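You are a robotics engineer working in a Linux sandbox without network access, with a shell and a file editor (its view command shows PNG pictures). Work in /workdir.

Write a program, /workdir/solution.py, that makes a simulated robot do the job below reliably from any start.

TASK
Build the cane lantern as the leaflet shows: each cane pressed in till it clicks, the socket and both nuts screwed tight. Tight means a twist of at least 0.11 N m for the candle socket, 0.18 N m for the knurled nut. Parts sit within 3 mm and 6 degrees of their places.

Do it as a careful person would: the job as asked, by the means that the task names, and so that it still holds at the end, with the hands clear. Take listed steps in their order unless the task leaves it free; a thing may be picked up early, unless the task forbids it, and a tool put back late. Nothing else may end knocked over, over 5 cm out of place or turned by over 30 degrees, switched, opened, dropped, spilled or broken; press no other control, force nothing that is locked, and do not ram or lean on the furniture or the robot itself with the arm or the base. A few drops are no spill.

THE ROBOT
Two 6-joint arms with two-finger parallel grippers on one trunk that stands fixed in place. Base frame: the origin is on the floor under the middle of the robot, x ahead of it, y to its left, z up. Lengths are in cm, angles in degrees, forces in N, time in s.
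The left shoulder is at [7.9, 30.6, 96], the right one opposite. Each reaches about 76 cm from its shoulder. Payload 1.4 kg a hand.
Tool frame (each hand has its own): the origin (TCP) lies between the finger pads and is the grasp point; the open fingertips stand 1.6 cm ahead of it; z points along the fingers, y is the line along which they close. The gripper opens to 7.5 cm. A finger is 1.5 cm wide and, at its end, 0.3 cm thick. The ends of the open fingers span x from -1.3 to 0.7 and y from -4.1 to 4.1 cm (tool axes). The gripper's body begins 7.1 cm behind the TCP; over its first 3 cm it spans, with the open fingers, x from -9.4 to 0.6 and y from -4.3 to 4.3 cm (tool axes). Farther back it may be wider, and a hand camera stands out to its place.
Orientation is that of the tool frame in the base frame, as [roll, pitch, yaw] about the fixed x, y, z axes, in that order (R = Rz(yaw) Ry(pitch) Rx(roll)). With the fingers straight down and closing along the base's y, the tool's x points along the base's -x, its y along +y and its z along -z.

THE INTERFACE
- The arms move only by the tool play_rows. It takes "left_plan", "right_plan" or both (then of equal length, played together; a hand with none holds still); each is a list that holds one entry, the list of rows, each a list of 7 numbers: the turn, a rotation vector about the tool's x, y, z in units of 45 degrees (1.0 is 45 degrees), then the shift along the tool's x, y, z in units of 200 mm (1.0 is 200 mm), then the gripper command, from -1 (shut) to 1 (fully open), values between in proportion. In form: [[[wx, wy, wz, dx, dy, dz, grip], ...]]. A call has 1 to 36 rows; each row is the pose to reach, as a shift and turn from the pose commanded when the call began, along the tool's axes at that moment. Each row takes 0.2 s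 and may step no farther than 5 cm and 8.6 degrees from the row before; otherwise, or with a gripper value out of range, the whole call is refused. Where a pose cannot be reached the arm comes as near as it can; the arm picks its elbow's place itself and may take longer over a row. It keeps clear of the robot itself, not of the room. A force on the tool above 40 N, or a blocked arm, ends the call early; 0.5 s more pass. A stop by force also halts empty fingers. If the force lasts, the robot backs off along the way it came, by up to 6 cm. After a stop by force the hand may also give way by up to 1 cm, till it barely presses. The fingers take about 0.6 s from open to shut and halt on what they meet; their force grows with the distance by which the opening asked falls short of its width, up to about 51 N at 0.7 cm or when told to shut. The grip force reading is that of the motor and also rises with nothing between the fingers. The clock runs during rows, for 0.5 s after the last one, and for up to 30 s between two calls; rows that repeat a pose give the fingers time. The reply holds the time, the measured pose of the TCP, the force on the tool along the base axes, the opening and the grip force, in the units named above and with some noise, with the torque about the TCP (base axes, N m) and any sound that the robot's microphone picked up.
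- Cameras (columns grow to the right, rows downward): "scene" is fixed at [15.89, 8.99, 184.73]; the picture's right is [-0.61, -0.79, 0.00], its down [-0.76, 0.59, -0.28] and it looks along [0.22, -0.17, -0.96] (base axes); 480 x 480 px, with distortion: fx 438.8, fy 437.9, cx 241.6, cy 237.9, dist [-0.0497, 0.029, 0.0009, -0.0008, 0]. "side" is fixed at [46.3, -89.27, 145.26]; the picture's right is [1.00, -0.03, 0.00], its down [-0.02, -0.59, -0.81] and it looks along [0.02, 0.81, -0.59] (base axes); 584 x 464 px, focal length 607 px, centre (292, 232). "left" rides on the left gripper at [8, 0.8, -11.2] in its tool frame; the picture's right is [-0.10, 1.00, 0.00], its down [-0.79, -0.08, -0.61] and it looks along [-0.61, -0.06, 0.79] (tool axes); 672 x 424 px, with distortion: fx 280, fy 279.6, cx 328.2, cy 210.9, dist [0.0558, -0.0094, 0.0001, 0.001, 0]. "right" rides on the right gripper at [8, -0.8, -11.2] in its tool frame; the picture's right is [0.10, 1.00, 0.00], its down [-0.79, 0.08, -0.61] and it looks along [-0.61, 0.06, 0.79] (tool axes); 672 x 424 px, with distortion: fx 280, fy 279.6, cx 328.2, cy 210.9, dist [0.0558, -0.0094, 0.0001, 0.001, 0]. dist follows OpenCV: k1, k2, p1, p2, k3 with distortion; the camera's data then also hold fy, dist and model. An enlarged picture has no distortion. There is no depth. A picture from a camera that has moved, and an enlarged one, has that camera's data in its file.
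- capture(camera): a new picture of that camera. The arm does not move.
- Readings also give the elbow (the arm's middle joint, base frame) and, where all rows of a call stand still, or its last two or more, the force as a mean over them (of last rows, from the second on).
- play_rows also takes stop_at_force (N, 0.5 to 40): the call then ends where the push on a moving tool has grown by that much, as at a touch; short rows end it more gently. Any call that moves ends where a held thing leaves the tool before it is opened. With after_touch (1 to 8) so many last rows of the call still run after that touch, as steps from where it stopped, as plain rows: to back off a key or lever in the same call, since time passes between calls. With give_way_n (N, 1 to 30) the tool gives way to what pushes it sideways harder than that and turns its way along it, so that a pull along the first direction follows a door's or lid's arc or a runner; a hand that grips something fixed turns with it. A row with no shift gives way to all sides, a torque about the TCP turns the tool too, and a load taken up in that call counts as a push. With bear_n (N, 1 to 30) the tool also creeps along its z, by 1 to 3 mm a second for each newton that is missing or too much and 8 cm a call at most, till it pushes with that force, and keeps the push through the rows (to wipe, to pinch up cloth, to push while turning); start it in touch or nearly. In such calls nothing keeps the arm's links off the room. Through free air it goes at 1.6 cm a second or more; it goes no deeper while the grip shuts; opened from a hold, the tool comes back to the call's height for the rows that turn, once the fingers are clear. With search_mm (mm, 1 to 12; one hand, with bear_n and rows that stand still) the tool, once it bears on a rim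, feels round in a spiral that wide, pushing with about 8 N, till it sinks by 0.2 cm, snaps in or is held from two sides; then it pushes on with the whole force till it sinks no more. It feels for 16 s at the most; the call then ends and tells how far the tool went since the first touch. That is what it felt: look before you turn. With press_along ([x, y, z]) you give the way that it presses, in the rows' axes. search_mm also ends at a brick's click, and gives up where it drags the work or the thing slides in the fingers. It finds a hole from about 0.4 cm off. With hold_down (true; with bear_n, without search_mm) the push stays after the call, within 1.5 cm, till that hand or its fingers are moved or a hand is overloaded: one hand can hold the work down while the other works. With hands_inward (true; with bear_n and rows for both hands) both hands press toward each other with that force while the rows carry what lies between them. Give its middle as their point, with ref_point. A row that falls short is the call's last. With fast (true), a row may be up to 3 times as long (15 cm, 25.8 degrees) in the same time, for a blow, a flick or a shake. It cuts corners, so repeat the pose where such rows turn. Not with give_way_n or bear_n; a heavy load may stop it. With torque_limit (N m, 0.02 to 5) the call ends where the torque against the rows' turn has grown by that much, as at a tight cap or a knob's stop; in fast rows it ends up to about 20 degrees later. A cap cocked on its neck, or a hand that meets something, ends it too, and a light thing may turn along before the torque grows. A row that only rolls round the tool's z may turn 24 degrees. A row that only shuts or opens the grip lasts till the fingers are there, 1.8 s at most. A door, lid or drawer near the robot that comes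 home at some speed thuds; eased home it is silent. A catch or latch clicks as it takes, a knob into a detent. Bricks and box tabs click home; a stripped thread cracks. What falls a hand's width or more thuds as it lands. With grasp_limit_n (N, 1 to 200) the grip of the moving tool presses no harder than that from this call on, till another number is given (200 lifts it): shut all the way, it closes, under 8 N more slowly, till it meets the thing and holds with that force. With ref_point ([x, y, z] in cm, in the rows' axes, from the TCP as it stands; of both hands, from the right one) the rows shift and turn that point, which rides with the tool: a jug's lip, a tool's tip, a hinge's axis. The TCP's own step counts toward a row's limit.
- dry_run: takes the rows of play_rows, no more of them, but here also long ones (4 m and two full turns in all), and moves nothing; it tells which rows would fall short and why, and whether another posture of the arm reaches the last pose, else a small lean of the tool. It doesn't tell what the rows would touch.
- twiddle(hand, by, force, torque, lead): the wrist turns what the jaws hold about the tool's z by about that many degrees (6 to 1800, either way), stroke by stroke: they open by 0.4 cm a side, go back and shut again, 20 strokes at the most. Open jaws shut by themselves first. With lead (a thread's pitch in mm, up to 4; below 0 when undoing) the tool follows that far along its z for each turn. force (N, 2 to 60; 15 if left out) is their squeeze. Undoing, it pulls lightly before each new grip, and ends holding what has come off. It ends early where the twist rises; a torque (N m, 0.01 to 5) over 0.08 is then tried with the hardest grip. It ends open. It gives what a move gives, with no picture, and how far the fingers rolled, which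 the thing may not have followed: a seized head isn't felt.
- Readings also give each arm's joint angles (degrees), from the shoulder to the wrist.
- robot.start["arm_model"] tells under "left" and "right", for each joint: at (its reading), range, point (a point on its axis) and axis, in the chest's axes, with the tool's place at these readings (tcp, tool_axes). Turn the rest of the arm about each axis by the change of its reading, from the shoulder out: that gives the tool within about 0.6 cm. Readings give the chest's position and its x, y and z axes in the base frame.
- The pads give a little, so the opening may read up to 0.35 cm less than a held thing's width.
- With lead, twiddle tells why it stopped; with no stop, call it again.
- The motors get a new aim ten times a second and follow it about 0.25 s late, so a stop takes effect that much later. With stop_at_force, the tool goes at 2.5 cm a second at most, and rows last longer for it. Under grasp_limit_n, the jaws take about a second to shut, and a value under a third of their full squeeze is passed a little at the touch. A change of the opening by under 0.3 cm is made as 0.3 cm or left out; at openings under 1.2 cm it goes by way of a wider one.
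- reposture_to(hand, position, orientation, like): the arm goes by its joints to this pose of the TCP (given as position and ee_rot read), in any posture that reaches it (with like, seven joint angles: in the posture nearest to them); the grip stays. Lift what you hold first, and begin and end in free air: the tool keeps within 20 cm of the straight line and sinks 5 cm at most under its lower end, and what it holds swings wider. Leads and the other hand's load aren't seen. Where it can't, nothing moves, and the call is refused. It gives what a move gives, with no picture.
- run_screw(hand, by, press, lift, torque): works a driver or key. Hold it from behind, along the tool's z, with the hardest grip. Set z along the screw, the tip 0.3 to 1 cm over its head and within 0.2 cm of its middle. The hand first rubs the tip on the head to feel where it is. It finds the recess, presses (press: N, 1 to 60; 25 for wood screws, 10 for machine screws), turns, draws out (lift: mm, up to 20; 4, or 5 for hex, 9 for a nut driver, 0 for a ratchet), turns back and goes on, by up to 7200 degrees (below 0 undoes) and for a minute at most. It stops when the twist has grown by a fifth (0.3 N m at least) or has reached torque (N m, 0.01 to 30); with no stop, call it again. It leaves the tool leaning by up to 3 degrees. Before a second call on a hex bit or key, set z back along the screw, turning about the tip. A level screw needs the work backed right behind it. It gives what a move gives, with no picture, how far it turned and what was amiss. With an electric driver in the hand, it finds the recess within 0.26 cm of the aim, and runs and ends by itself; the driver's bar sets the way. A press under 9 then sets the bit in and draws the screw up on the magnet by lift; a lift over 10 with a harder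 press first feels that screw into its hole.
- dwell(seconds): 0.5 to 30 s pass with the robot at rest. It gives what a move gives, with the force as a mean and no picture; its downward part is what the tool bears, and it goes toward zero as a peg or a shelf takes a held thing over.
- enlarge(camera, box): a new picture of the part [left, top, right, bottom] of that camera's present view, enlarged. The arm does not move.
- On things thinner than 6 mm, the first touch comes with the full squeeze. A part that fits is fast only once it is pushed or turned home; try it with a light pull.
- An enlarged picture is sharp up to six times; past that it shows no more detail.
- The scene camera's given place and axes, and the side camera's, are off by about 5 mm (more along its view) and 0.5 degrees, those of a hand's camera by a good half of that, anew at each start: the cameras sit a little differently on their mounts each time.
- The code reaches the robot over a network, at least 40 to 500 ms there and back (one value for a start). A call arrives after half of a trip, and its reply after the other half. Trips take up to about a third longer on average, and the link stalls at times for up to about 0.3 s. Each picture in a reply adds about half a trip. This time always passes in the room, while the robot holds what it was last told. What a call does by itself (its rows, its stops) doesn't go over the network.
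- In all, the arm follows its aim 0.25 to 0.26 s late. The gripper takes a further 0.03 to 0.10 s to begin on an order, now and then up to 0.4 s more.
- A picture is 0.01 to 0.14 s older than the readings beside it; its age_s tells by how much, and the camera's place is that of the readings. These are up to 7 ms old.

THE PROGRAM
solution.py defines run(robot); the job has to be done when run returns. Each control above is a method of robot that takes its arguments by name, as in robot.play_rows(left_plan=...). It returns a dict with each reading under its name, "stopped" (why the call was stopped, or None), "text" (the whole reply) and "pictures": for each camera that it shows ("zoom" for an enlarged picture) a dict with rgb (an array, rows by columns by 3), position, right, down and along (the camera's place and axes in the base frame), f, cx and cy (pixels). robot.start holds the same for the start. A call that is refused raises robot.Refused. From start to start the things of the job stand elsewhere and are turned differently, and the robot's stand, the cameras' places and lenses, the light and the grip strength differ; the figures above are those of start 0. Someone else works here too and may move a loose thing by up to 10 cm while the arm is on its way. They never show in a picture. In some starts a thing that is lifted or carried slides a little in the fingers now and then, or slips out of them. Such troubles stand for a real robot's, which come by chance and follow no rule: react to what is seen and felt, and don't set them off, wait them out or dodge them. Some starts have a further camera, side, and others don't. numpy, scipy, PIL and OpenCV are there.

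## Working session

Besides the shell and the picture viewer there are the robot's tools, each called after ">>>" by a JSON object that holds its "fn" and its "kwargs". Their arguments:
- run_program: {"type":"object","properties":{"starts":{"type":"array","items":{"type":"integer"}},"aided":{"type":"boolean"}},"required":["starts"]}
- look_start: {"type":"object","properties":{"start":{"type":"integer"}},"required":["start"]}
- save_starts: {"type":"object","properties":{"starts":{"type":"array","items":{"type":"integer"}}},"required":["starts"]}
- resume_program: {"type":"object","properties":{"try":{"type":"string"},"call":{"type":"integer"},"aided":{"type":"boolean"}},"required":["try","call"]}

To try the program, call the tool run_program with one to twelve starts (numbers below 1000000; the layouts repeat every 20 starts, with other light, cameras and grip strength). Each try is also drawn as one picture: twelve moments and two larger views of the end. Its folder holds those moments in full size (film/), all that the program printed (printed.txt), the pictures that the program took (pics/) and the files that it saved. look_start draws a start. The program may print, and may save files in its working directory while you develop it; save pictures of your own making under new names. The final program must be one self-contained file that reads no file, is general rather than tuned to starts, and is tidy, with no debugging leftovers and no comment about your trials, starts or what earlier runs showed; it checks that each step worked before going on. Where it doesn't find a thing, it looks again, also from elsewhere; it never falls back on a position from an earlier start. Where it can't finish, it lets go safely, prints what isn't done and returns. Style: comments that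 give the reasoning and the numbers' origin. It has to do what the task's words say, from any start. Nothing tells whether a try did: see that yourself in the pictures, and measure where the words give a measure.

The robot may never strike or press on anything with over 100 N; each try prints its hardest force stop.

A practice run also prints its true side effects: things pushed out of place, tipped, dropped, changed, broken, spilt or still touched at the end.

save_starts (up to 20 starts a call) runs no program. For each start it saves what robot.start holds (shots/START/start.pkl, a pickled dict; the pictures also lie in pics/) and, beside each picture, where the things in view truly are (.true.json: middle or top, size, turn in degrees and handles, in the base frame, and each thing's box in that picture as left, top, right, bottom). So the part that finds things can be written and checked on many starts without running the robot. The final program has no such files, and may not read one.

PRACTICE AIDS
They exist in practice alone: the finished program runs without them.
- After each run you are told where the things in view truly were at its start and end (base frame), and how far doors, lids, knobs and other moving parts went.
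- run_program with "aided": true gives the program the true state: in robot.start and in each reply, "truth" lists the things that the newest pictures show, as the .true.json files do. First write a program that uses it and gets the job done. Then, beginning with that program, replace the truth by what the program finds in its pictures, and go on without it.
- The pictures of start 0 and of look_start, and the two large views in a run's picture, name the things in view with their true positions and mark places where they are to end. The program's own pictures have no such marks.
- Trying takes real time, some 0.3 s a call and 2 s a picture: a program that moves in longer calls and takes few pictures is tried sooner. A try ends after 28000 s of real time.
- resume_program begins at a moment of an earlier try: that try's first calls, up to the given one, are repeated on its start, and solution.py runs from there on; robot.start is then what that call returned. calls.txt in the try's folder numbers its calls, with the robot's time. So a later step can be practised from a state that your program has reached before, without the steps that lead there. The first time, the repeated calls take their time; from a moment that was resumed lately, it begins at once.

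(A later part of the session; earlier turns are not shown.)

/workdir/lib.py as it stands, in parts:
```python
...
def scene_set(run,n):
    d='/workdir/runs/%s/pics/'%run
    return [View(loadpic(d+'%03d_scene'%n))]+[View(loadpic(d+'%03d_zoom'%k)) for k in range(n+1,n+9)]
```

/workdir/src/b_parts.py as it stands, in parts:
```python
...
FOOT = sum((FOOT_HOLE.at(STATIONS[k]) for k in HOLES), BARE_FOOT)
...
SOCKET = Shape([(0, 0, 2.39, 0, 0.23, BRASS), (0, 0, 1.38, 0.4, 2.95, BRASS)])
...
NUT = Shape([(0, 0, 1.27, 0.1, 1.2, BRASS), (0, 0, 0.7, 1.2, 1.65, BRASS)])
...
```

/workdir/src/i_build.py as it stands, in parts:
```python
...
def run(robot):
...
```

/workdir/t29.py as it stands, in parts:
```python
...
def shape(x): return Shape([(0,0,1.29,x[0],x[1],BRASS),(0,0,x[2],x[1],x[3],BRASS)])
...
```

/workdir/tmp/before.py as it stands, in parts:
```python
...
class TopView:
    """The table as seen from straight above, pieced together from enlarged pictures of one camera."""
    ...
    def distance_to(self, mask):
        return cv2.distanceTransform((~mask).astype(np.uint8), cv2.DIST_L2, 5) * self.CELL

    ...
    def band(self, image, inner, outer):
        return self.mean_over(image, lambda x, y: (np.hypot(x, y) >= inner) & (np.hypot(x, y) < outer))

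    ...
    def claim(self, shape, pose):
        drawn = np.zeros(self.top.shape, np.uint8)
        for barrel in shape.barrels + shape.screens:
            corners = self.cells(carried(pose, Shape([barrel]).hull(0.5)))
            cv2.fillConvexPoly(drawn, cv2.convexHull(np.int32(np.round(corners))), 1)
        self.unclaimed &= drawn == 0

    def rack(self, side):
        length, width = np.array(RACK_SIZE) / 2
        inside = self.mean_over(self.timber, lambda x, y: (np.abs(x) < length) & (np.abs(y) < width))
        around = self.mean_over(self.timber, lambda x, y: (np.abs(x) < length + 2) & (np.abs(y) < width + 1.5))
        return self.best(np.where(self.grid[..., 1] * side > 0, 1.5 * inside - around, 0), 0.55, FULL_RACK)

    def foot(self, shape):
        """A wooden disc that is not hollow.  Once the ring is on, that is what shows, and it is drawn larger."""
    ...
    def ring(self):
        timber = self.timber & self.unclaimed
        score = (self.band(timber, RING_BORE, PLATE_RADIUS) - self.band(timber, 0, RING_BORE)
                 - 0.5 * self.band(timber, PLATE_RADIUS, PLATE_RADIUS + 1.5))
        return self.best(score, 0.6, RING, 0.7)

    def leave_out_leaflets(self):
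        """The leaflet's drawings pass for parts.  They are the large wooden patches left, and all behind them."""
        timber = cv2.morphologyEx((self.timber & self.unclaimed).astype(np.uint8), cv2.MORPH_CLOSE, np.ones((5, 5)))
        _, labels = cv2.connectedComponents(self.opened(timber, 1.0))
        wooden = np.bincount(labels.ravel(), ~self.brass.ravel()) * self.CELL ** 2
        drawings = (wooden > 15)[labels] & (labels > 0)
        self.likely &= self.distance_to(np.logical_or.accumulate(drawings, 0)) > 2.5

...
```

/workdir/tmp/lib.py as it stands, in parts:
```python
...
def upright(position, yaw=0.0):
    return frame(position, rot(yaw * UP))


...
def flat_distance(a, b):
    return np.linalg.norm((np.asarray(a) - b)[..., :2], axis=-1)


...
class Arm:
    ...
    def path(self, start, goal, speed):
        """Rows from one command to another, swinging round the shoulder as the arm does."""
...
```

```bash
cd /workdir && cat src/i_build.py
```

```text
# ---------------------------------------------------------------- the job

THREAD_PITCH = 0.125
HALVES = (range(1, 7), range(8, 14))  # the stations on either side of the line through the posts


class Builder:
    """The leaflet's steps.  Each can be begun again after a setback."""

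    def __init__(self, robot):
        self.arms = [Arm(robot, side) for side in ('right', 'left')]
        self.bench = Bench(robot, self.arms)
        self.planner, self.hands = Planner(self.bench), Hands(self.bench)
        self.fitted = {}  # the parts on the lantern, with their seats in its frame
        self.racked = {arm.side: list(range(6)) for arm in self.arms}
        self.halves = None
        self.astray = set()  # parts that may have fallen over
        self.misses = 0  # how often the fingers have closed on nothing for the present cane
        self.thread_left = {}  # how far each screwed part is reckoned to stand above its seat

    # Keeping the books

    def loose(self):
        return [name for name in LOOSE if name not in self.fitted]

    def note_fitted(self, name, seat):
        self.fitted[name] = seat
        shape = BARE_FOOT
        for station in HOLES:
            if 'cane %d' % station not in self.fitted:
                shape += FOOT_HOLE.at(STATIONS[station])
        for part, place in self.fitted.items():
            added = SHAPES[kind_of(part)].at(place)
            shape += added.as_screen() if kind_of(part) in ('socket', 'candle', 'glass', 'nut') else added
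        self.bench.shapes['foot'] = shape

    @staticmethod
    def seat_of(name, station=None):
        return FITTINGS[kind_of(name)].seat * UP + (0 if station is None else STATIONS[station])

    def on_lantern(self, seat):
        return levelled(self.bench.poses['foot'], self.bench.table) @ frame(seat)

    # Making room

    def strain(self, places, yaw):
        """How hard the arms would have to stretch for a lantern at each of these places.

        With the fingers nearly upright they reach about 46 cm for screwing and 50 cm for pressing; within 36 cm
        of the trunk they have little room.
        """
        stations = places[:, None] + carried(upright(0, yaw), STATIONS)
        right, left = (flat_distance(stations, arm.shoulder) for arm in self.arms)
        centre = np.min([flat_distance(places, arm.shoulder) for arm in self.arms], 0)
        posts = np.minimum(right, left)[:, list(POSTS)].max(1)
        canes = np.min([np.maximum(right[:, a].max(1), left[:, b].max(1)) for a, b in (HALVES, HALVES[::-1])], 0)
        cramped = 36 - flat_distance(places, np.zeros(3))
        return sum((excess.clip(0) / 3.5) ** 2 for excess in (centre - 45, posts - 46, canes - 50, cramped))

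    def in_the_way(self, places):
        """For each loose part, whether it stands too near a lantern at each of these places."""
        poses = self.bench.poses
        return {name: flat_distance(places, poses[name][:3, 3]) < PLATE_RADIUS + SHAPES[kind_of(name)].radius + 2
                for name in self.loose()}

    def place_foot(self):
        """Stand the foot where both arms can work on it, clearing as few things away as may be."""
        bench = self.bench
        bench.look_out('foot')
        start = levelled(bench.poses['foot'], bench.table)
        places = self.planner.free_places(PLATE_RADIUS, ['foot'] + self.loose(), 5)
        crowd = sum(self.in_the_way(places).values())
        sites = [(cost, upright(place, yaw)) for yaw in range(0, 180, 15)
                 for cost, place in zip(self.strain(places, yaw) + 1.2 * crowd + 0.8, places) if cost < 8]
        sites.sort(key=lambda site: site[0])
        staying = self.strain(start[None, :3, 3], bearing(start[:3, 0]))[0]
        for cost, site in sites[:60]:
            if cost > staying:
                return
            blockers = [name for name, near in self.in_the_way(site[:3, 3]).items() if near]
            with bench.leaving_out(blockers):
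                if not self.plan_foot(site):
                    continue
            if not all(self.shift(name, site) for name in blockers):
                continue
            bench.look_out('foot')
            plan = self.plan_foot(site)
            if plan:
                self.take('foot', plan)
                return self.hands.set_down(plan.arm, plan.put, site)
        raise Setback('there is no place for the foot')

    def plan_foot(self, site):
        return self.planner.plan('foot', levelled(self.bench.poses['foot'], self.bench.table), site)

    def shift(self, name, site, taker=None):
        """Move a loose part to a free place clear of the lantern's site, and handy for the arm that is to take it.
        False if there is no way."""
        self.bench.look_out(name)
        seen = levelled(self.bench.poses[name], self.bench.table)
        inward = toward(bearing(self.bench.nearest_arm(seen[:3, 3]).shoulder - seen[:3, 3]))
        for nearer in (0, 0.6, 1.2):  # at full stretch, a thing may prove that much nearer than it looks from afar
            start = self.bench.poses[name] = frame(seen[:3, 3] + nearer * inward, seen[:3, :3])
            ideal, options = self.planner.plan(name, None, start, LEANS), []
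            for place in self.parking_places(name, start, site, taker) if ideal else ():
                plan = self.planner.plan(name, start, place, LEANS, [ideal.arm])
                options += [(plan, place)] if plan else []
                if plan and plan.cost < ideal.cost + 1.5:
                    break
            if options:
                plan, place = min(options, key=lambda option: option[0].cost)
                self.take(name, plan)
                self.hands.set_down(plan.arm, plan.put, place)
                return True
        return False

    def parking_places(self, name, start, site, taker):
        radius = SHAPES[kind_of(name)].radius
        places = self.planner.free_places(radius, [name], 3)
        places = places[flat_distance(places, site[:3, 3]) > PLATE_RADIUS + radius + 4]
        barrels = np.vstack([self.bench.barrels([name]), [*site[:2, 3], PLATE_RADIUS, 0, 0]])
        gap = (flat_distance(places[:, None], barrels[:, :3]) - barrels[:, 2]).min(1) - radius
        mover = self.bench.nearest_arm(start[:3, 3])
        far = flat_distance(start[:3, 3], mover.shoulder)
        handy = max(40, far - 24)  # a hand that leans far forward cannot come close
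        cost = (np.abs(flat_distance(places, mover.shoulder) - handy) - 5).clip(0) / 3 + (7 - gap).clip(0) / 2
        cost += flat_distance(places, start[:3, 3]) / 20 + (31 - flat_distance(places, np.zeros(3))).clip(0)
        passed_on = cost + (flat_distance(places, (taker or mover).shoulder) - 43).clip(0) / 2
        return [frame(place, start[:3, :3]) for each in (passed_on, cost) for place in places[np.argsort(each)[:24:2]]]

    # Taking a part and fitting it

    def take(self, name, plan):
        bench = self.bench
        self.hands.approach(plan.arm, name, name, plan.take)
        self.hands.close_on(plan.arm, bench.poses[name])
        del bench.poses[name]
        self.hands.lift(plan.arm, bench.shapes[name], 2.5)
        self.hands.draw_in(plan.arm)

    def fetch(self, name, seat):
        """Take a loose part in a hold that suits its seat.  If that is much more awkward than the seat itself
        demands, the part is first moved to a better place, by the other arm if need be."""
        bench, planner, worth = self.bench, self.planner, 100 if FITTINGS[kind_of(name)].twist else 0
        for patience in (1.3, 1.7, np.inf) if worth else (2.2, 2.6, np.inf):
            bench.look_out(name)
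            start, end = levelled(bench.poses[name], bench.table), self.on_lantern(seat)
            ideals = [ideal for arm in self.arms if (ideal := planner.plan(name, None, end, arms=[arm], worth=worth))]
            if not ideals:
                break
            ideal = min(ideals, key=lambda plan: plan.cost + (plan.arm is not bench.nearest_arm(start[:3, 3])))
            plan = planner.plan(name, start, end, worth=worth)
            if plan and plan.cost < ideal.cost + patience:
                self.take(name, plan)
                return plan
            if patience < np.inf:
                self.shift(name, bench.poses['foot'], ideal.arm)
        raise Setback('the %s cannot be brought to its place' % name)

    def hover_over(self, name, seat):
        """The height over its seat at which a part clears all that stands under it."""
        radius, lantern = SHAPES[kind_of(name)].radius, self.bench.shapes['foot']
        tops = [b[4] for b in lantern.barrels + lantern.screens if flat_distance(seat, b[:3]) < radius + b[2]]
        return max(FITTINGS[kind_of(name)].mouth, max(tops) - seat[2]) + 1.5

    def fit(self, name, station=None):
        """Put a part in its place.  One that is screwed gets its first turn before it is let go."""
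        seat, fitting, hands = self.seat_of(name, station), FITTINGS[kind_of(name)], self.hands
        plan = self.fetch(name, seat)
        arm = plan.arm
        goal = hands.lower_into(arm, 'foot', plan.put, seat, fitting, self.hover_over(name, seat))
        resting = raised(goal, hands.height_over(arm, goal))
        self.note_placed(arm, seat)
        if fitting.twist:
            self.thread_left[name] = fitting.rest - THREAD_PITCH * plan.angle / 360
            hands.screw(arm, resting, plan.angle, 67.5, [0.05])
            resting = arm.pose
        arm.steer(resting, learn=False)
        hands.let_go(arm)

    def note_placed(self, arm, seat):
        if not self.hands.has_hold(arm):
            raise Lost(arm.name)
        self.note_fitted(arm.name, seat)

    def fit_nut(self, name):
        """Nuts and posts are paired from right to left, so that neither nut has to cross over."""
        taken = [seat[0] for part, seat in self.fitted.items() if kind_of(part) == 'nut']
        posts = sorted((k for k in POSTS if STATIONS[k, 0] not in taken),
                       key=lambda k: self.on_lantern(STATIONS[k])[1, 3])
        nuts = sorted((part for part in self.loose() if kind_of(part) == 'nut'),
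                      key=lambda part: self.bench.poses[part][1, 3])
        self.fit(name, posts[nuts.index(name)])

    def fit_cane(self, side):
        """Press the nearest cane of an arm's rack into the farthest free hole of its half, so that none of
        them stands in the camera's way."""
        bench, hands, rack = self.bench, self.hands, side + ' rack'
        arm = next(arm for arm in self.arms if arm.side == side)
        self.halves = self.halves or self.share_out_holes()
        free = [k for k in self.halves[side] if 'cane %d' % k not in self.fitted]
        station = max(free, key=lambda k: flat_distance(self.on_lantern(STATIONS[k])[:3, 3], arm.shoulder))
        name, seat, rest = 'cane %d' % station, self.seat_of('cane', station), self.racked[side][1:]
        dropped = name in bench.poses
        if dropped:
            plan = self.fetch(name, seat)
        elif self.misses % 2:  # a dropped cane that is neither on the table nor back in its rack may be in its hole
            plan = self.draw(arm, name, 'foot', seat, seat)
        else:
            plan = self.draw(arm, name, rack, RACK_PLACES[self.racked[side][0]], seat)
        bench.shapes[rack] = rack_with(rest)
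        goal = hands.lower_into(plan.arm, 'foot', plan.put, seat, FITTINGS['cane'], self.hover_over(name, seat))
        if not hands.snap_in(plan.arm, goal):
            if dropped:
                self.lay_down(plan.arm)
            raise Setback('a cane did not click')
        self.note_placed(plan.arm, seat)
        self.racked[side], self.misses = rest, 0
        hands.let_go(plan.arm)

    def draw(self, arm, name, marker, place, seat):
        """Pull a cane out of a hole, in a hold that suits its seat."""
        bench = self.bench
        start = levelled(bench.poses[marker], bench.table) @ frame(place)
        plan = self.planner.plan(name, start, self.on_lantern(seat), arms=[arm])
        if not plan:
            raise Setback('a cane is out of reach')
        self.hands.approach(arm, name, marker, plan.take)
        self.hands.close_on(arm, bench.poses[marker] @ frame(place))
        self.hands.lift(arm, CANE, RACK_TOP + 1)
        return plan

    def share_out_holes(self):
        def stretch(halves):
            return max(flat_distance(carried(self.bench.poses['foot'], STATIONS[half]), arm.shoulder).max()
                       for arm, half in zip(self.arms, halves))
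        return dict(zip(('right', 'left'), min((HALVES, HALVES[::-1]), key=stretch)))

    def tighten(self, name):
        """Screw a part down stroke by stroke.  Pressing on it keeps the foot from turning along."""
        bench, hands, seat = self.bench, self.hands, self.fitted[name]
        grasp, fitting = grasp_of(name), FITTINGS[kind_of(name)]
        plan = self.planner.plan(name, None, self.on_lantern(seat), worth=150)
        if not plan:
            raise Setback('the %s is out of reach' % name)
        arm, angle = plan.arm, plan.angle
        # Pressing sinks the fingertips by 0.2, and their rubbing on the ring would pass for twist.
        hand = raised(plan.put, 0.2)
        hold = inv(self.on_lantern(seat)) @ hand @ frame([0, -arm.middle, 0])
        hands.approach(arm, name, 'foot', raised(hand, self.thread_left[name]))
        idle, down = [0.05], False
        for _ in range(int(3500 / angle)):
            arm.grip(0, 200 if down else 30)
            if not hands.has_hold(arm):
                raise Setback('the fingers missed the %s' % name)
            start = bench.poses['foot'] @ frame(seat) @ hold
            start = raised(start, hands.height_over(arm, start))
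            if down:
                # The readings scatter by 0.04 N m, so the twist is taken well past the one asked.
                down, twist = False, hands.pull_tight(arm, start, np.median(idle) + 1.3 * fitting.twist + 0.1)
                if twist - np.median(idle) > fitting.twist + 0.06:
                    arm.steer(arm.pose, learn=False)
                    return hands.let_go(arm)
            else:
                down = hands.screw(arm, start, angle, 67.5 if self.thread_left[name] > 0.2 else 22.5, idle)
            turned = wrapped(heading_of(start) - heading_of(arm.pose))
            self.thread_left[name] = max(0.0, self.thread_left[name] - THREAD_PITCH * turned / 360)
            arm.steer(arm.pose, learn=False)
            arm.grip(grasp.opening)
            bench.spot(arm, 'foot', 1.5)
            start = raised(bench.poses['foot'] @ frame(seat) @ hold, self.thread_left[name])
            hands.turn(arm, raised(start, 0.5), wrapped(heading_of(start) - heading_of(arm.pose)), 0)
            arm.settle(start, 0.2, 0.25)
        raise Setback('the %s does not get tight' % name)

    # Setbacks

    def put_back(self, arm):
        """Return the load to where it was taken."""
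        (hand, pose), rack, places = arm.origin, arm.side + ' rack', RACK_PLACES[self.racked[arm.side][:1]]
        if np.any(flat_distance(carried(self.bench.poses[rack], places), pose[:3, 3]) < 1):
            arm.steer(self.hands.lower_into(arm, rack, hand, places[0], INTO_RACK, INTO_RACK.mouth + 1.5), learn=False)
            self.hands.let_go(arm)
        else:
            self.hands.set_down(arm, hand, levelled(pose, self.bench.table))

    def empty_hands(self):
        for arm in self.arms:
            if arm.load and arm.name not in self.fitted:
                arm.grip(arm.opening)
                if self.hands.has_hold(arm):
                    self.put_back(arm)
                else:
                    self.note_astray(arm.name)
            if arm.name:
                self.hands.let_go(arm)

    def note_astray(self, name):
        if FALLEN + kind_of(name) in SHAPES:
            self.astray.add(name)

    def stand_up(self, name):
        """Take a fallen part with the fingers leaning forward by 45 degrees, and lean them back as far."""
        bench, planner, fallen = self.bench, self.planner, FALLEN + name
        if not self.lies_handy(fallen, levelled(bench.poses[fallen], bench.table)):
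            self.lay_out(fallen)
        start = levelled(bench.poses[fallen], bench.table)
        plan = planner.plan(fallen, None, start, [45])
        if not plan:
            raise Setback('the %s cannot be picked up' % fallen)
        arm, (shape, laid) = plan.arm, bench.shapes[fallen].laid
        hold = inv(laid) @ planner.holds(fallen, 45)[0]
        for place in self.parking_places(name, start, bench.poses['foot'], arm):
            cost, hand, _ = planner.best_way(arm, name, place, hold, rise_over(name))
            if cost < 4:
                self.take(fallen, plan._replace(take=plan.put))
                arm.move(*arm.way_up(arm.pose, 5), speed=6)
                arm.held = max((arm.held @ upright(0, yaw) @ laid for yaw in (0, 180)), key=lambda T: T[2, 3])
                arm.name, arm.load, arm.origin = name, shape, (hand, place)
                return self.hands.set_down(arm, hand, place)
        raise Setback('there is no place to stand the %s' % name)

    def lay_down(self, arm):
        """A cane's ends look alike, but only one clicks.  Let go at a slant, with the lower end toward the arm, it
        comes to lie so that stand_up turns it over."""
        name, grip = arm.name, inv(arm.held)
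        hold = frame(R=rot([0, 45, 0])) @ upright(0, -heading_of(grip)) @ grip
        for place in self.parking_places(name, arm.origin[1], self.bench.poses['foot'], arm):
            cost, hand, _ = self.planner.best_way(arm, name, place, hold, rise_over(name))
            if cost < 4:
                self.bench.travel(arm, raised(hand, 2))
                self.hands.feel_down(arm, hand, 2, -0.5)
                self.note_astray(name)
                return self.hands.let_go(arm)

    def lies_handy(self, fallen, pose):
        plan = self.planner.plan(fallen, None, pose, [45])
        return plan and plan.cost < lean_cost(45) + 1.5

    def lay_out(self, fallen):
        """Move a fallen part to where a leaning hand can get at it.

        One that lies across the arm's direction is reached from farther at a slant; the thin cane allows none.
        """
        bench, planner = self.bench, self.planner
        start = levelled(bench.poses[fallen], bench.table)
        slants = [slant for slant in ((0, 15, -15, 25, -25) if grasp_of(fallen).tip else (0,))
                  if planner.plan(fallen, None, start, LEANS, slant=slant)]
        places = planner.free_places(bench.shapes[fallen].radius, [fallen], 3)
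        nearest_first = places[np.argsort(flat_distance(places, start[:3, 3]))]
        for slant, place, arm in product(slants, nearest_first[::8], self.arms):
            end = upright(place, bearing(place - arm.shoulder))
            plan = self.lies_handy(fallen, end) and planner.plan(fallen, start, end, LEANS, slant=slant)
            if plan:
                self.take(fallen, plan)
                self.hands.set_down(plan.arm, plan.put, end)
                return bench.look_out(fallen)

    def recover(self, setback):
        """Get both hands empty and clear, and find again whatever is not where it was."""
        bench, lost = self.bench, setback.name if isinstance(setback, Lost) else 'nothing'
        self.empty_hands()
        self.note_astray(lost)
        self.misses += kind_of(lost) == 'cane' and lost not in bench.poses
        for side, places in self.racked.items():
            bench.shapes[side + ' rack'] = rack_with(places)
        for name in list(self.astray):
            if bench.seek(name) == FALLEN + name:
                self.stand_up(name)
            self.astray.remove(name)
        large = [name for name in LARGE if name == lost or name not in bench.poses]
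        if large or (lost in LOOSE and lost != 'glass') or any(name not in bench.poses for name in self.loose()):
            bench.survey(large + self.loose())
        if self.fitted or 'foot' in large:
            bench.look_out('foot')

    def attempt(self, what, step, recover):
        """Try a step up to seven times, whatever goes wrong.  Returns the last setback if it never worked."""
        setback = None
        for count in range(7):
            self.planner.caution = count
            try:
                if setback:
                    recover(setback)
                step()
                return None
            except Exception as trouble:
                setback = trouble
                print('Setback at %s: %s.' % (what, trouble))
        return setback

    def prepare(self):
        self.bench.poses.clear()
        self.bench.survey(LARGE + LOOSE)
        self.bench.calibrate()

    def withdraw(self):
        self.empty_hands()
        for arm in self.arms:
            self.bench.park(arm)

    def steps(self):
        return [('finding the parts', self.prepare), ('standing the foot ready', self.place_foot),
                ('starting the socket', partial(self.fit, 'socket')),
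                ('tightening the socket', partial(self.tighten, 'socket')),
                ('the candle', partial(self.fit, 'candle')), ('the glass', partial(self.fit, 'glass')),
                *[('cane %d' % (k + 1), partial(self.fit_cane, 'right' if k < 6 else 'left')) for k in range(12)],
                ('the ring', partial(self.fit, 'ring')),
                ('starting nut 1', partial(self.fit_nut, 'nut 1')),
                ('tightening nut 1', partial(self.tighten, 'nut 1')),
                ('starting nut 2', partial(self.fit_nut, 'nut 2')),
                ('tightening nut 2', partial(self.tighten, 'nut 2'))]


def run(robot):
    builder = Builder(robot)
    steps = builder.steps()
    while steps and not (setback := builder.attempt(*steps[0], builder.recover)):
        steps.pop(0)
    if builder.attempt('drawing the hands clear', builder.withdraw, lambda _: None):
        print('The hands could not be drawn clear.')
    if steps:
        print('Stopped because %s.  Not done: %s.' % (setback, ', '.join(what for what, _ in steps)))
    else:
        print('The lantern is built.')
```

View /workdir/tmp/m150.png

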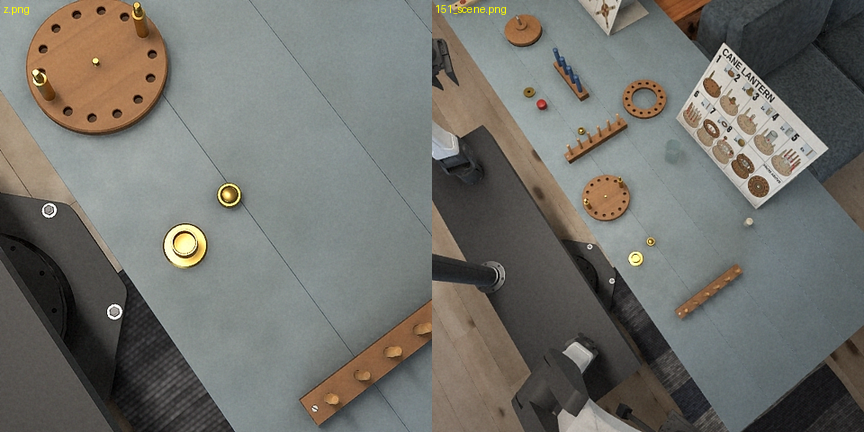

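View /workdir/tmp/mask.png

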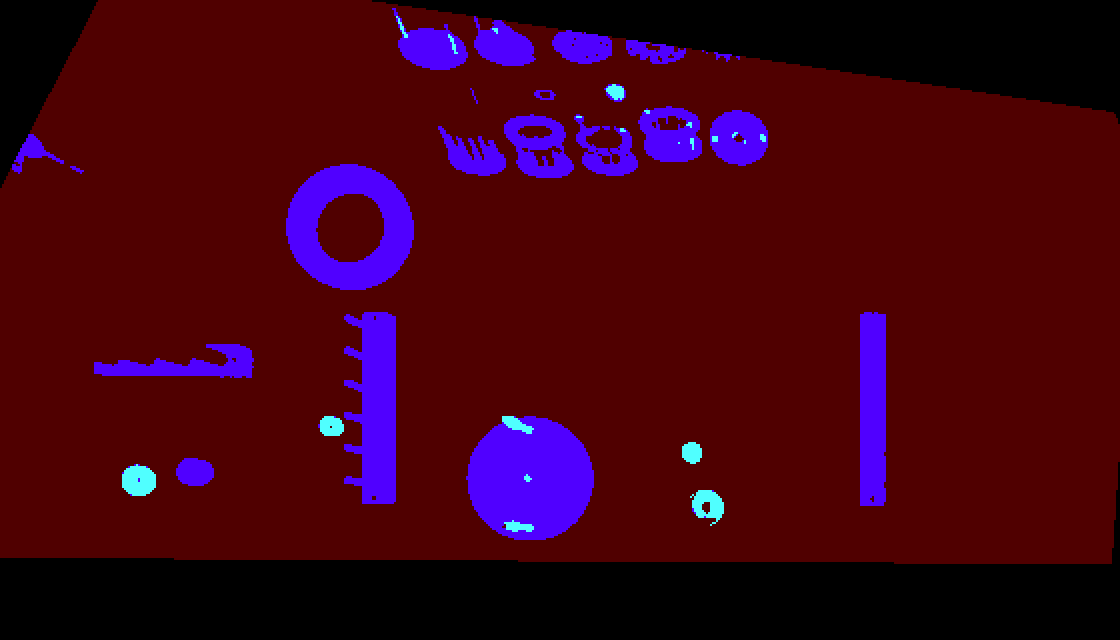

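```bash
cd /workdir && cat > t61.py <<'E'
from lib import *
from multiprocessing import Pool
SH=[np.array([7.9,30.6,96]),np.array([7.9,-30.6,96])]
def peaks(top,brass,shape,n):
    brass=brass&top.unclaimed;r=shape.radius
    s=top.band(brass,0,r-0.1)+top.band(top.in_sight&~brass,r+0.2,r+0.7)-1
    s=np.where(top.unclaimed&top.likely,cv2.GaussianBlur(s,(0,0),1),-9);out=[]
    for _ in range(n):
        c=np.unravel_index(np.argmax(s),s.shape);p=top.grid[c];out.append((s[c],p[0],p[1]));s[flat_distance(top.grid,p)<3.5]=-9
    return out
def one(run):
    d='/workdir/runs/%s/pics/'%run
    ns=[int(os.path.basename(f)[:3]) for f in sorted(glob.glob(d+'???_scene.png'))]
    ns=[n for n in ns if all(os.path.exists(d+'%03d_zoom.png'%k) for k in range(n+1,n+9))]
    if not ns: return ''
    top=TopView(scene_set(run,ns[0]),74.0,SH)
    top.rack(1);top.rack(-1);top.foot(FOOT);top.ring();top.leave_out_leaflets()
    keep=top.unclaimed.copy();txt=run[-12:].ljust(13)
    for mask in (top.brass, top.brass|((top.warm>0.15)&(top.light>0.15)&(top.distance_to(top.brass)<1.2))):
        top.unclaimed=keep.copy()
        a=peaks(top,mask,SOCKET,2)
        top.claim(SOCKET,upright([a[0][1],a[0][2],74]))
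        b=peaks(top,mask,NUT,3)
        txt+=' | S %.2f(%3.0f,%3.0f) %.2f N %.2f %.2f (%3.0f,%3.0f) %.2f'%(*a[0],a[1][0],b[0][0],*b[1],b[2][0])
    return txt
runs=[os.path.basename(r) for r in sorted(glob.glob('/workdir/runs/0[345]*'))]
with Pool(4) as p:
    for t in p.imap(one,runs):
        if t: print(t)
E
nproc; time python3 t61.py
```

```text
2
031_start21   | S 0.90( 34,-17) 0.76 N 0.82 0.82 ( 68, 32) 0.41 | S 0.90( 34,-17) 0.76 N 0.82 0.82 ( 68, 32) 0.41
031_start22   | S 0.89( 49,-12) 0.78 N 0.84 0.84 ( 36,  5) 0.41 | S 0.89( 49,-12) 0.78 N 0.84 0.84 ( 36,  5) 0.41
031_start23   | S 0.90( 31,-23) 0.75 N 0.85 0.84 ( 53, 30) 0.41 | S 0.90( 31,-23) 0.75 N 0.85 0.84 ( 53, 30) 0.41
031_start24   | S 0.90( 36,-29) 0.41 N 0.82 0.76 ( 53, 55) 0.00 | S 0.90( 36,-29) 0.41 N 0.82 0.76 ( 53, 55) 0.00
031_start25   | S 0.89( 37,  5) 0.75 N 0.84 0.83 ( 65, -5) 0.41 | S 0.89( 37,  5) 0.75 N 0.84 0.83 ( 65, -5) 0.41
031_start26   | S 0.89( 38, -4) 0.82 N 0.85 0.78 ( 62, 33) 0.44 | S 0.89( 38, -4) 0.82 N 0.82 0.78 ( 62, 33) 0.44
031_start27   | S 0.90( 38,  4) 0.35 N 0.84 0.84 ( 30, 22) 0.00 | S 0.90( 38,  4) 0.35 N 0.84 0.84 ( 30, 22) 0.00
031_start28   | S 0.87( 37,-23) 0.34 N 0.84 0.83 ( 57, 20) 0.00 | S 0.87( 37,-23) 0.34 N 0.84 0.83 ( 57, 20) 0.00
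031_start29   | S 0.89( 54,-19) 0.76 N 0.85 0.78 ( 55, 14) 0.42 | S 0.89( 54,-19) 0.76 N 0.85 0.84 ( 55, 14) 0.42
031_start34   | S 0.88( 46,-50) 0.74 N 0.84 0.84 ( 69,-18) 0.39 | S 0.88( 46,-50) 0.74 N 0.84 0.84 ( 69,-18) 0.39
031_start36   | S 0.89( 39,-24) 0.73 N 0.83 0.81 ( 67,-22) 0.37 | S 0.89( 39,-24) 0.73 N 0.83 0.81 ( 67,-22) 0.37
031_start38   | S 0.90( 52,-14) 0.41 N 0.82 0.79 ( 77, 34) 0.41 | S 0.90( 52,-14) 0.41 N 0.82 0.79 ( 77, 34) 0.41
032_start30   | S 0.90( 32,-18) 0.36 N 0.84 0.84 ( 38,-17) 0.30 | S 0.90( 32,-18) 0.36 N 0.84 0.84 ( 42, 29) 0.30
032_start31   | S 0.90( 49,-15) 0.76 N 0.84 0.84 ( 38,  4) 0.40 | S 0.90( 49,-15) 0.76 N 0.84 0.84 ( 38,  4) 0.40
032_start32   | S 0.90( 51,-18) 0.33 N 0.84 0.84 ( 52, 35) 0.00 | S 0.90( 51,-18) 0.34 N 0.85 0.84 ( 52, 35) 0.00
032_start33   | S 0.90( 29, -9) 0.34 N 0.84 0.84 ( 48, 12) 0.00 | S 0.90( 29, -9) 0.34 N 0.84 0.84 ( 48, 12) 0.00
032_start35   | S 0.90( 54,-18) 0.79 N 0.83 0.80 ( 75, 37) 0.42 | S 0.90( 54,-18) 0.79 N 0.83 0.80 ( 75, 37) 0.42
032_start37   | S 0.90( 37,-14) 0.39 N 0.84 0.81 ( 64,-10) 0.00 | S 0.90( 37,-14) 0.39 N 0.84 0.81 ( 64,-10) 0.00
032_start39   | S 0.88( 56,-13) 0.36 N 0.84 0.82 ( 62, 40) 0.00 | S 0.88( 56,-13) 0.36 N 0.84 0.82 ( 62, 40) 0.00
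032_start42   | S 0.89( 50,-13) 0.78 N 0.84 0.81 ( 55, 17) 0.42 | S 0.89( 50,-13) 0.78 N 0.81 0.81 ( 36,  4) 0.42
032_start43   | S 0.89( 31,-24) 0.75 N 0.85 0.84 ( 52, 30) 0.38 | S 0.89( 31,-24) 0.76 N 0.85 0.83 ( 52, 30) 0.40
032_start54   | S 0.89( 46,-48) 0.76 N 0.85 0.84 ( 48, 32) 0.39 | S 0.89( 46,-48) 0.76 N 0.85 0.84 ( 48, 32) 0.39
032_start56   | S 0.90( 40,-25) 0.79 N 0.83 0.78 ( 76, 22) 0.43 | S 0.90( 40,-25) 0.79 N 0.83 0.78 ( 76, 22) 0.43
032_start58   | S 0.89( 50,-14) 0.48 N 0.82 0.81 ( 75, 34) 0.42 | S 0.89( 50,-14) 0.48 N 0.82 0.81 ( 75, 34) 0.42
033_start16   | S 0.90( 40,-25) 0.79 N 0.84 0.80 ( 75, 21) 0.42 | S 0.90( 40,-25) 0.79 N 0.84 0.80 ( 75, 21) 0.42
033_start2    | S 0.90( 49,-14) 0.79 N 0.84 0.84 ( 55, 16) 0.41 | S 0.90( 49,-14) 0.79 N 0.84 0.83 ( 36,  3) 0.41
033_start9    | S 0.89( 55,-21) 0.74 N 0.84 0.84 ( 66,-15) 0.40 | S 0.89( 55,-21) 0.74 N 0.84 0.84 ( 66,-15) 0.40
034_start16   | S 0.90( 40,-25) 0.79 N 0.84 0.80 ( 75, 21) 0.42 | S 0.90( 40,-25) 0.79 N 0.84 0.80 ( 75, 21) 0.42
034_start2    | S 0.90( 49,-14) 0.79 N 0.84 0.84 ( 55, 16) 0.41 | S 0.90( 49,-14) 0.79 N 0.84 0.83 ( 36,  3) 0.41
035_start2    | S 0.90( 49,-14) 0.79 N 0.84 0.84 ( 55, 16) 0.41 | S 0.90( 49,-14) 0.79 N 0.84 0.83 ( 36,  3) 0.41
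036_start60   | S 0.84( 62,-28) 0.35 N 0.85 0.85 ( 70, 17) 0.00 | S 0.84( 62,-28) 0.35 N 0.85 0.85 ( 70, 17) 0.00
036_start61   | S 0.89( 34,-16) 0.80 N 0.80 0.79 ( 68, 34) 0.45 | S 0.89( 34,-16) 0.80 N 0.80 0.79 ( 68, 34) 0.45
036_start62   | S 0.90( 50,-12) 0.78 N 0.83 0.83 ( 37,  4) 0.41 | S 0.90( 50,-12) 0.78 N 0.83 0.83 ( 37,  4) 0.41
036_start63   | S 0.88( 30,-23) 0.76 N 0.85 0.80 ( 52, 30) 0.43 | S 0.88( 30,-23) 0.76 N 0.84 0.80 ( 52, 30) 0.43
036_start66   | S 0.90( 39, -4) 0.77 N 0.84 0.84 ( 64, 34) 0.42 | S 0.90( 39, -4) 0.77 N 0.84 0.84 ( 64, 34) 0.42
036_start71   | S 0.90( 48,-15) 0.75 N 0.84 0.83 ( 67, 12) 0.39 | S 0.90( 48,-15) 0.75 N 0.84 0.83 ( 67, 12) 0.39
036_start74   | S 0.90( 46,-50) 0.77 N 0.84 0.80 ( 48, 30) 0.42 | S 0.90( 46,-50) 0.77 N 0.84 0.80 ( 48, 30) 0.42
036_start75   | S 0.88( 54,-18) 0.73 N 0.85 0.83 ( 76, 36) 0.38 | S 0.88( 54,-18) 0.73 N 0.85 0.83 ( 76, 36) 0.38
036_start76   | S 0.89( 42,-24) 0.35 N 0.85 0.83 ( 69,-22) 0.39 | S 0.89( 42,-24) 0.35 N 0.85 0.83 ( 69,-22) 0.39
036_start77   | S 0.90( 38,-13) 0.73 N 0.84 0.83 ( 36, -4) 0.41 | S 0.90( 38,-13) 0.73 N 0.84 0.83 ( 36, -4) 0.41
036_start78   | S 0.89( 50,-14) 0.35 N 0.83 0.83 ( 58, 32) 0.39 | S 0.89( 50,-14) 0.35 N 0.84 0.83 ( 74, 34) 0.39
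036_start79   | S 0.87( 58,-14) 0.38 N 0.82 0.81 ( 64, 39) 0.00 | S 0.87( 58,-14) 0.38 N 0.82 0.81 ( 64, 39) 0.00
037_start60   | S 0.84( 62,-28) 0.35 N 0.85 0.85 ( 70, 17) 0.00 | S 0.84( 62,-28) 0.35 N 0.85 0.85 ( 70, 17) 0.00
037_start62   | S 0.90( 50,-12) 0.78 N 0.83 0.83 ( 37,  4) 0.41 | S 0.90( 50,-12) 0.78 N 0.83 0.83 ( 37,  4) 0.41
037_start66   | S 0.90( 39, -4) 0.77 N 0.84 0.84 ( 64, 34) 0.42 | S 0.90( 39, -4) 0.77 N 0.84 0.84 ( 64, 34) 0.42
038_start61   | S 0.89( 34,-16) 0.80 N 0.80 0.79 ( 68, 34) 0.45 | S 0.89( 34,-16) 0.80 N 0.80 0.79 ( 68, 34) 0.45
038_start74   | S 0.90( 46,-50) 0.77 N 0.84 0.80 ( 48, 30) 0.42 | S 0.90( 46,-50) 0.77 N 0.84 0.80 ( 48, 30) 0.42
039_start62   | S 0.90( 50,-12) 0.78 N 0.83 0.83 ( 37,  4) 0.41 | S 0.90( 50,-12) 0.78 N 0.83 0.83 ( 37,  4) 0.41
039_start66   | S 0.90( 39, -4) 0.77 N 0.84 0.84 ( 64, 34) 0.42 | S 0.90( 39, -4) 0.77 N 0.84 0.84 ( 64, 34) 0.42
039_start74   | S 0.90( 46,-50) 0.77 N 0.84 0.80 ( 48, 30) 0.42 | S 0.90( 46,-50) 0.77 N 0.84 0.80 ( 48, 30) 0.42
040_start81   | S 0.86( 35,-15) 0.35 N 0.85 0.84 ( 65,  4) 0.00 | S 0.86( 35,-15) 0.35 N 0.85 0.84 ( 65,  4) 0.00
040_start83   | S 0.89( 32,-23) 0.76 N 0.84 0.84 ( 54, 30) 0.41 | S 0.89( 32,-23) 0.76 N 0.84 0.84 ( 54, 30) 0.41
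040_start84   | S 0.90( 36,-28) 0.36 N 0.85 0.84 ( 54, 56) 0.00 | S 0.90( 36,-28) 0.36 N 0.85 0.84 ( 54, 56) 0.00
040_start85   | S 0.90( 37,  6) 0.80 N 0.85 0.80 ( 44, 42) 0.42 | S 0.90( 37,  6) 0.80 N 0.85 0.80 ( 44, 42) 0.42
040_start87   | S 0.90( 40,  3) 0.37 N 0.83 0.73 ( 32, 22) 0.00 | S 0.90( 40,  3) 0.37 N 0.84 0.83 ( 66, 27) 0.00
040_start88   | S 0.90( 37,-24) 0.75 N 0.84 0.84 ( 34,  2) 0.40 | S 0.90( 37,-24) 0.75 N 0.84 0.84 ( 57, 19) 0.40
040_start89   | S 0.90( 54,-21) 0.73 N 0.84 0.83 ( 65,-16) 0.38 | S 0.90( 54,-21) 0.73 N 0.84 0.83 ( 65,-16) 0.38
040_start90   | S 0.89( 31,-16) 0.78 N 0.84 0.83 ( 40, 31) 0.41 | S 0.89( 31,-16) 0.78 N 0.84 0.83 ( 40, 31) 0.41
040_start92   | S 0.90( 50,-18) 0.74 N 0.84 0.77 ( 34, 21) 0.42 | S 0.90( 50,-18) 0.74 N 0.84 0.84 ( 51, 35) 0.42
040_start95   | S 0.90( 54,-17) 0.75 N 0.81 0.79 ( 76, 38) 0.41 | S 0.90( 54,-17) 0.75 N 0.81 0.79 ( 76, 38) 0.41
040_start97   | S 0.90( 38,-14) 0.74 N 0.85 0.84 ( 66,-10) 0.40 | S 0.90( 38,-14) 0.74 N 0.85 0.84 ( 66,-10) 0.40
040_start99   | S 0.89( 56,-12) 0.35 N 0.84 0.84 ( 52, 49) 0.00 | S 0.89( 56,-12) 0.35 N 0.84 0.84 ( 52, 49) 0.00
044_start100  | S 0.88( 61,-28) 0.79 N 0.83 0.83 ( 64, 21) 0.42 | S 0.88( 61,-28) 0.79 N 0.83 0.83 ( 64, 21) 0.42
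044_start102  | S 0.89( 50,-13) 0.79 N 0.83 0.82 ( 56, 17) 0.43 | S 0.89( 50,-13) 0.79 N 0.82 0.81 ( 37,  4) 0.43
044_start104  | S 0.88( 35,-30) 0.39 N 0.81 0.79 ( 53, 54) 0.00 | S 0.88( 35,-30) 0.39 N 0.81 0.79 ( 53, 54) 0.00
044_start106  | S 0.89( 39, -3) 0.77 N 0.83 0.82 ( 63, 34) 0.41 | S 0.89( 39, -3) 0.77 N 0.84 0.82 ( 63, 34) 0.41
044_start107  | S 0.90( 39,  2) 0.36 N 0.85 0.84 ( 65, 26) 0.00 | S 0.90( 39,  2) 0.36 N 0.85 0.84 ( 65, 26) 0.00
044_start108  | S 0.90( 38,-23) 0.78 N 0.85 0.83 ( 58, 21) 0.43 | S 0.90( 38,-23) 0.78 N 0.83 0.83 ( 35,  3) 0.43
044_start111  | S 0.89( 49,-15) 0.79 N 0.84 0.83 ( 68, 12) 0.45 | S 0.89( 49,-15) 0.79 N 0.83 0.82 ( 38,  4) 0.45
044_start113  | S 0.89( 29, -8) 0.35 N 0.85 0.84 ( 53, 42) 0.00 | S 0.89( 29, -8) 0.35 N 0.85 0.84 ( 53, 42) 0.00
044_start114  | S 0.89( 47,-48) 0.78 N 0.82 0.82 ( 49, 34) 0.40 | S 0.89( 47,-48) 0.78 N 0.82 0.82 ( 49, 34) 0.40
044_start115  | S 0.89( 54,-17) 0.74 N 0.84 0.84 ( 75, 38) 0.38 | S 0.89( 54,-17) 0.74 N 0.84 0.84 ( 75, 38) 0.38
044_start116  | S 0.90( 40,-24) 0.74 N 0.85 0.84 ( 76, 22) 0.38 | S 0.90( 40,-24) 0.74 N 0.85 0.84 ( 76, 22) 0.38
044_start118  | S 0.89( 52,-14) 0.34 N 0.84 0.83 ( 77, 34) 0.40 | S 0.89( 52,-14) 0.34 N 0.84 0.83 ( 77, 34) 0.40
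048_start121  | S 0.89( 34,-16) 0.70 N 0.83 0.83 ( 67, 33) 0.39 | S 0.89( 34,-16) 0.70 N 0.83 0.83 ( 67, 33) 0.39
048_start122  | S 0.90( 50,-14) 0.73 N 0.85 0.84 ( 56, 16) 0.37 | S 0.90( 50,-14) 0.73 N 0.85 0.84 ( 56, 16) 0.37
048_start123  | S 0.89( 32,-23) 0.77 N 0.83 0.81 ( 54, 30) 0.41 | S 0.89( 32,-23) 0.77 N 0.83 0.81 ( 54, 30) 0.41
048_start125  | S 0.88( 37,  6) 0.76 N 0.84 0.84 ( 44, 42) 0.39 | S 0.90( 37,  6) 0.76 N 0.84 0.82 ( 44, 42) 0.39
048_start129  | S 0.87( 54,-19) 0.38 N 0.83 0.82 ( 64,-14) 0.00 | S 0.87( 54,-19) 0.38 N 0.83 0.82 ( 64,-14) 0.00
048_start130  | S 0.90( 31,-18) 0.75 N 0.85 0.83 ( 42, 29) 0.42 | S 0.90( 31,-18) 0.75 N 0.85 0.83 ( 42, 29) 0.42
048_start132  | S 0.88( 49,-16) 0.33 N 0.84 0.84 ( 33, 22) 0.00 | S 0.88( 49,-16) 0.33 N 0.84 0.84 ( 33, 22) 0.00
048_start134  | S 0.90( 46,-49) 0.74 N 0.82 0.80 ( 48, 32) 0.39 | S 0.89( 46,-49) 0.74 N 0.84 0.82 ( 68,-16) 0.39
048_start135  | S 0.89( 54,-17) 0.72 N 0.83 0.82 ( 75, 37) 0.39 | S 0.89( 54,-17) 0.72 N 0.83 0.82 ( 75, 37) 0.39
048_start136  | S 0.88( 40,-26) 0.65 N 0.82 0.78 ( 68,-24) 0.35 | S 0.88( 40,-26) 0.65 N 0.82 0.78 ( 68,-24) 0.35
048_start137  | S 0.90( 37,-14) 0.64 N 0.85 0.83 ( 64,-10) 0.40 | S 0.90( 37,-14) 0.64 N 0.85 0.83 ( 64,-10) 0.40
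048_start138  | S 0.89( 52,-14) 0.36 N 0.83 0.82 ( 76, 34) 0.49 | S 0.89( 52,-14) 0.36 N 0.84 0.82 ( 76, 34) 0.49
049_start130  | S 0.75( 35, 53) 0.36 N 0.85 0.83 ( 42, 29) 0.00 | S 0.75( 35, 53) 0.36 N 0.85 0.83 ( 42, 29) 0.00
050_start130  | S 0.75( 35, 53) 0.36 N 0.85 0.83 ( 42, 29) 0.00 | S 0.75( 35, 53) 0.36 N 0.85 0.83 ( 42, 29) 0.00
051_start140  | S 0.89( 62,-26) 0.77 N 0.85 0.84 ( 70, 18) 0.41 | S 0.89( 62,-26) 0.77 N 0.85 0.84 ( 70, 18) 0.41
051_start141  | S 0.89( 34,-17) 0.78 N 0.83 0.82 ( 67, 32) 0.42 | S 0.89( 34,-17) 0.78 N 0.83 0.82 ( 67, 32) 0.42
051_start142  | S 0.90( 50,-12) 0.33 N 0.85 0.84 ( 56, 17) 0.00 | S 0.90( 50,-12) 0.33 N 0.85 0.84 ( 56, 17) 0.00
051_start143  | S 0.89( 30,-22) 0.82 N 0.83 0.76 ( 51, 32) 0.43 | S 0.89( 30,-22) 0.82 N 0.83 0.76 ( 51, 32) 0.43
051_start144  | S 0.90( 37,-29) 0.39 N 0.84 0.80 ( 54, 56) 0.00 | S 0.90( 37,-29) 0.39 N 0.84 0.80 ( 54, 56) 0.00
051_start145  | S 0.90( 38,  4) 0.78 N 0.84 0.81 ( 44, 40) 0.41 | S 0.90( 38,  4) 0.78 N 0.84 0.81 ( 44, 40) 0.41
051_start146  | S 0.90( 39, -4) 0.74 N 0.84 0.84 ( 64, 33) 0.38 | S 0.90( 39, -4) 0.74 N 0.84 0.84 ( 64, 33) 0.38
051_start147  | S 0.90( 40,  2) 0.36 N 0.85 0.79 ( 32, 21) 0.00 | S 0.90( 40,  2) 0.42 N 0.85 0.76 ( 31, 21) 0.00
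051_start148  | S 0.90( 35,-25) 0.73 N 0.85 0.84 ( 55, 19) 0.40 | S 0.90( 35,-25) 0.73 N 0.85 0.84 ( 55, 19) 0.40
051_start149  | S 0.85( 54,-20) 0.38 N 0.84 0.83 ( 64,-15) 0.00 | S 0.85( 54,-20) 0.38 N 0.84 0.83 ( 64,-15) 0.00
051_start150  | S 0.79( 35, 52) 0.63 N 0.84 0.79 ( 42, 28) 0.47 | S 0.87( 32,-18) 0.79 N 0.84 0.80 ( 42, 28) 0.43
051_start151  | S 0.89( 49,-14) 0.75 N 0.84 0.82 ( 68, 14) 0.38 | S 0.89( 49,-14) 0.75 N 0.85 0.82 ( 68, 14) 0.38
real	0m27.286s
user	0m51.520s
sys	0m1.941s
```

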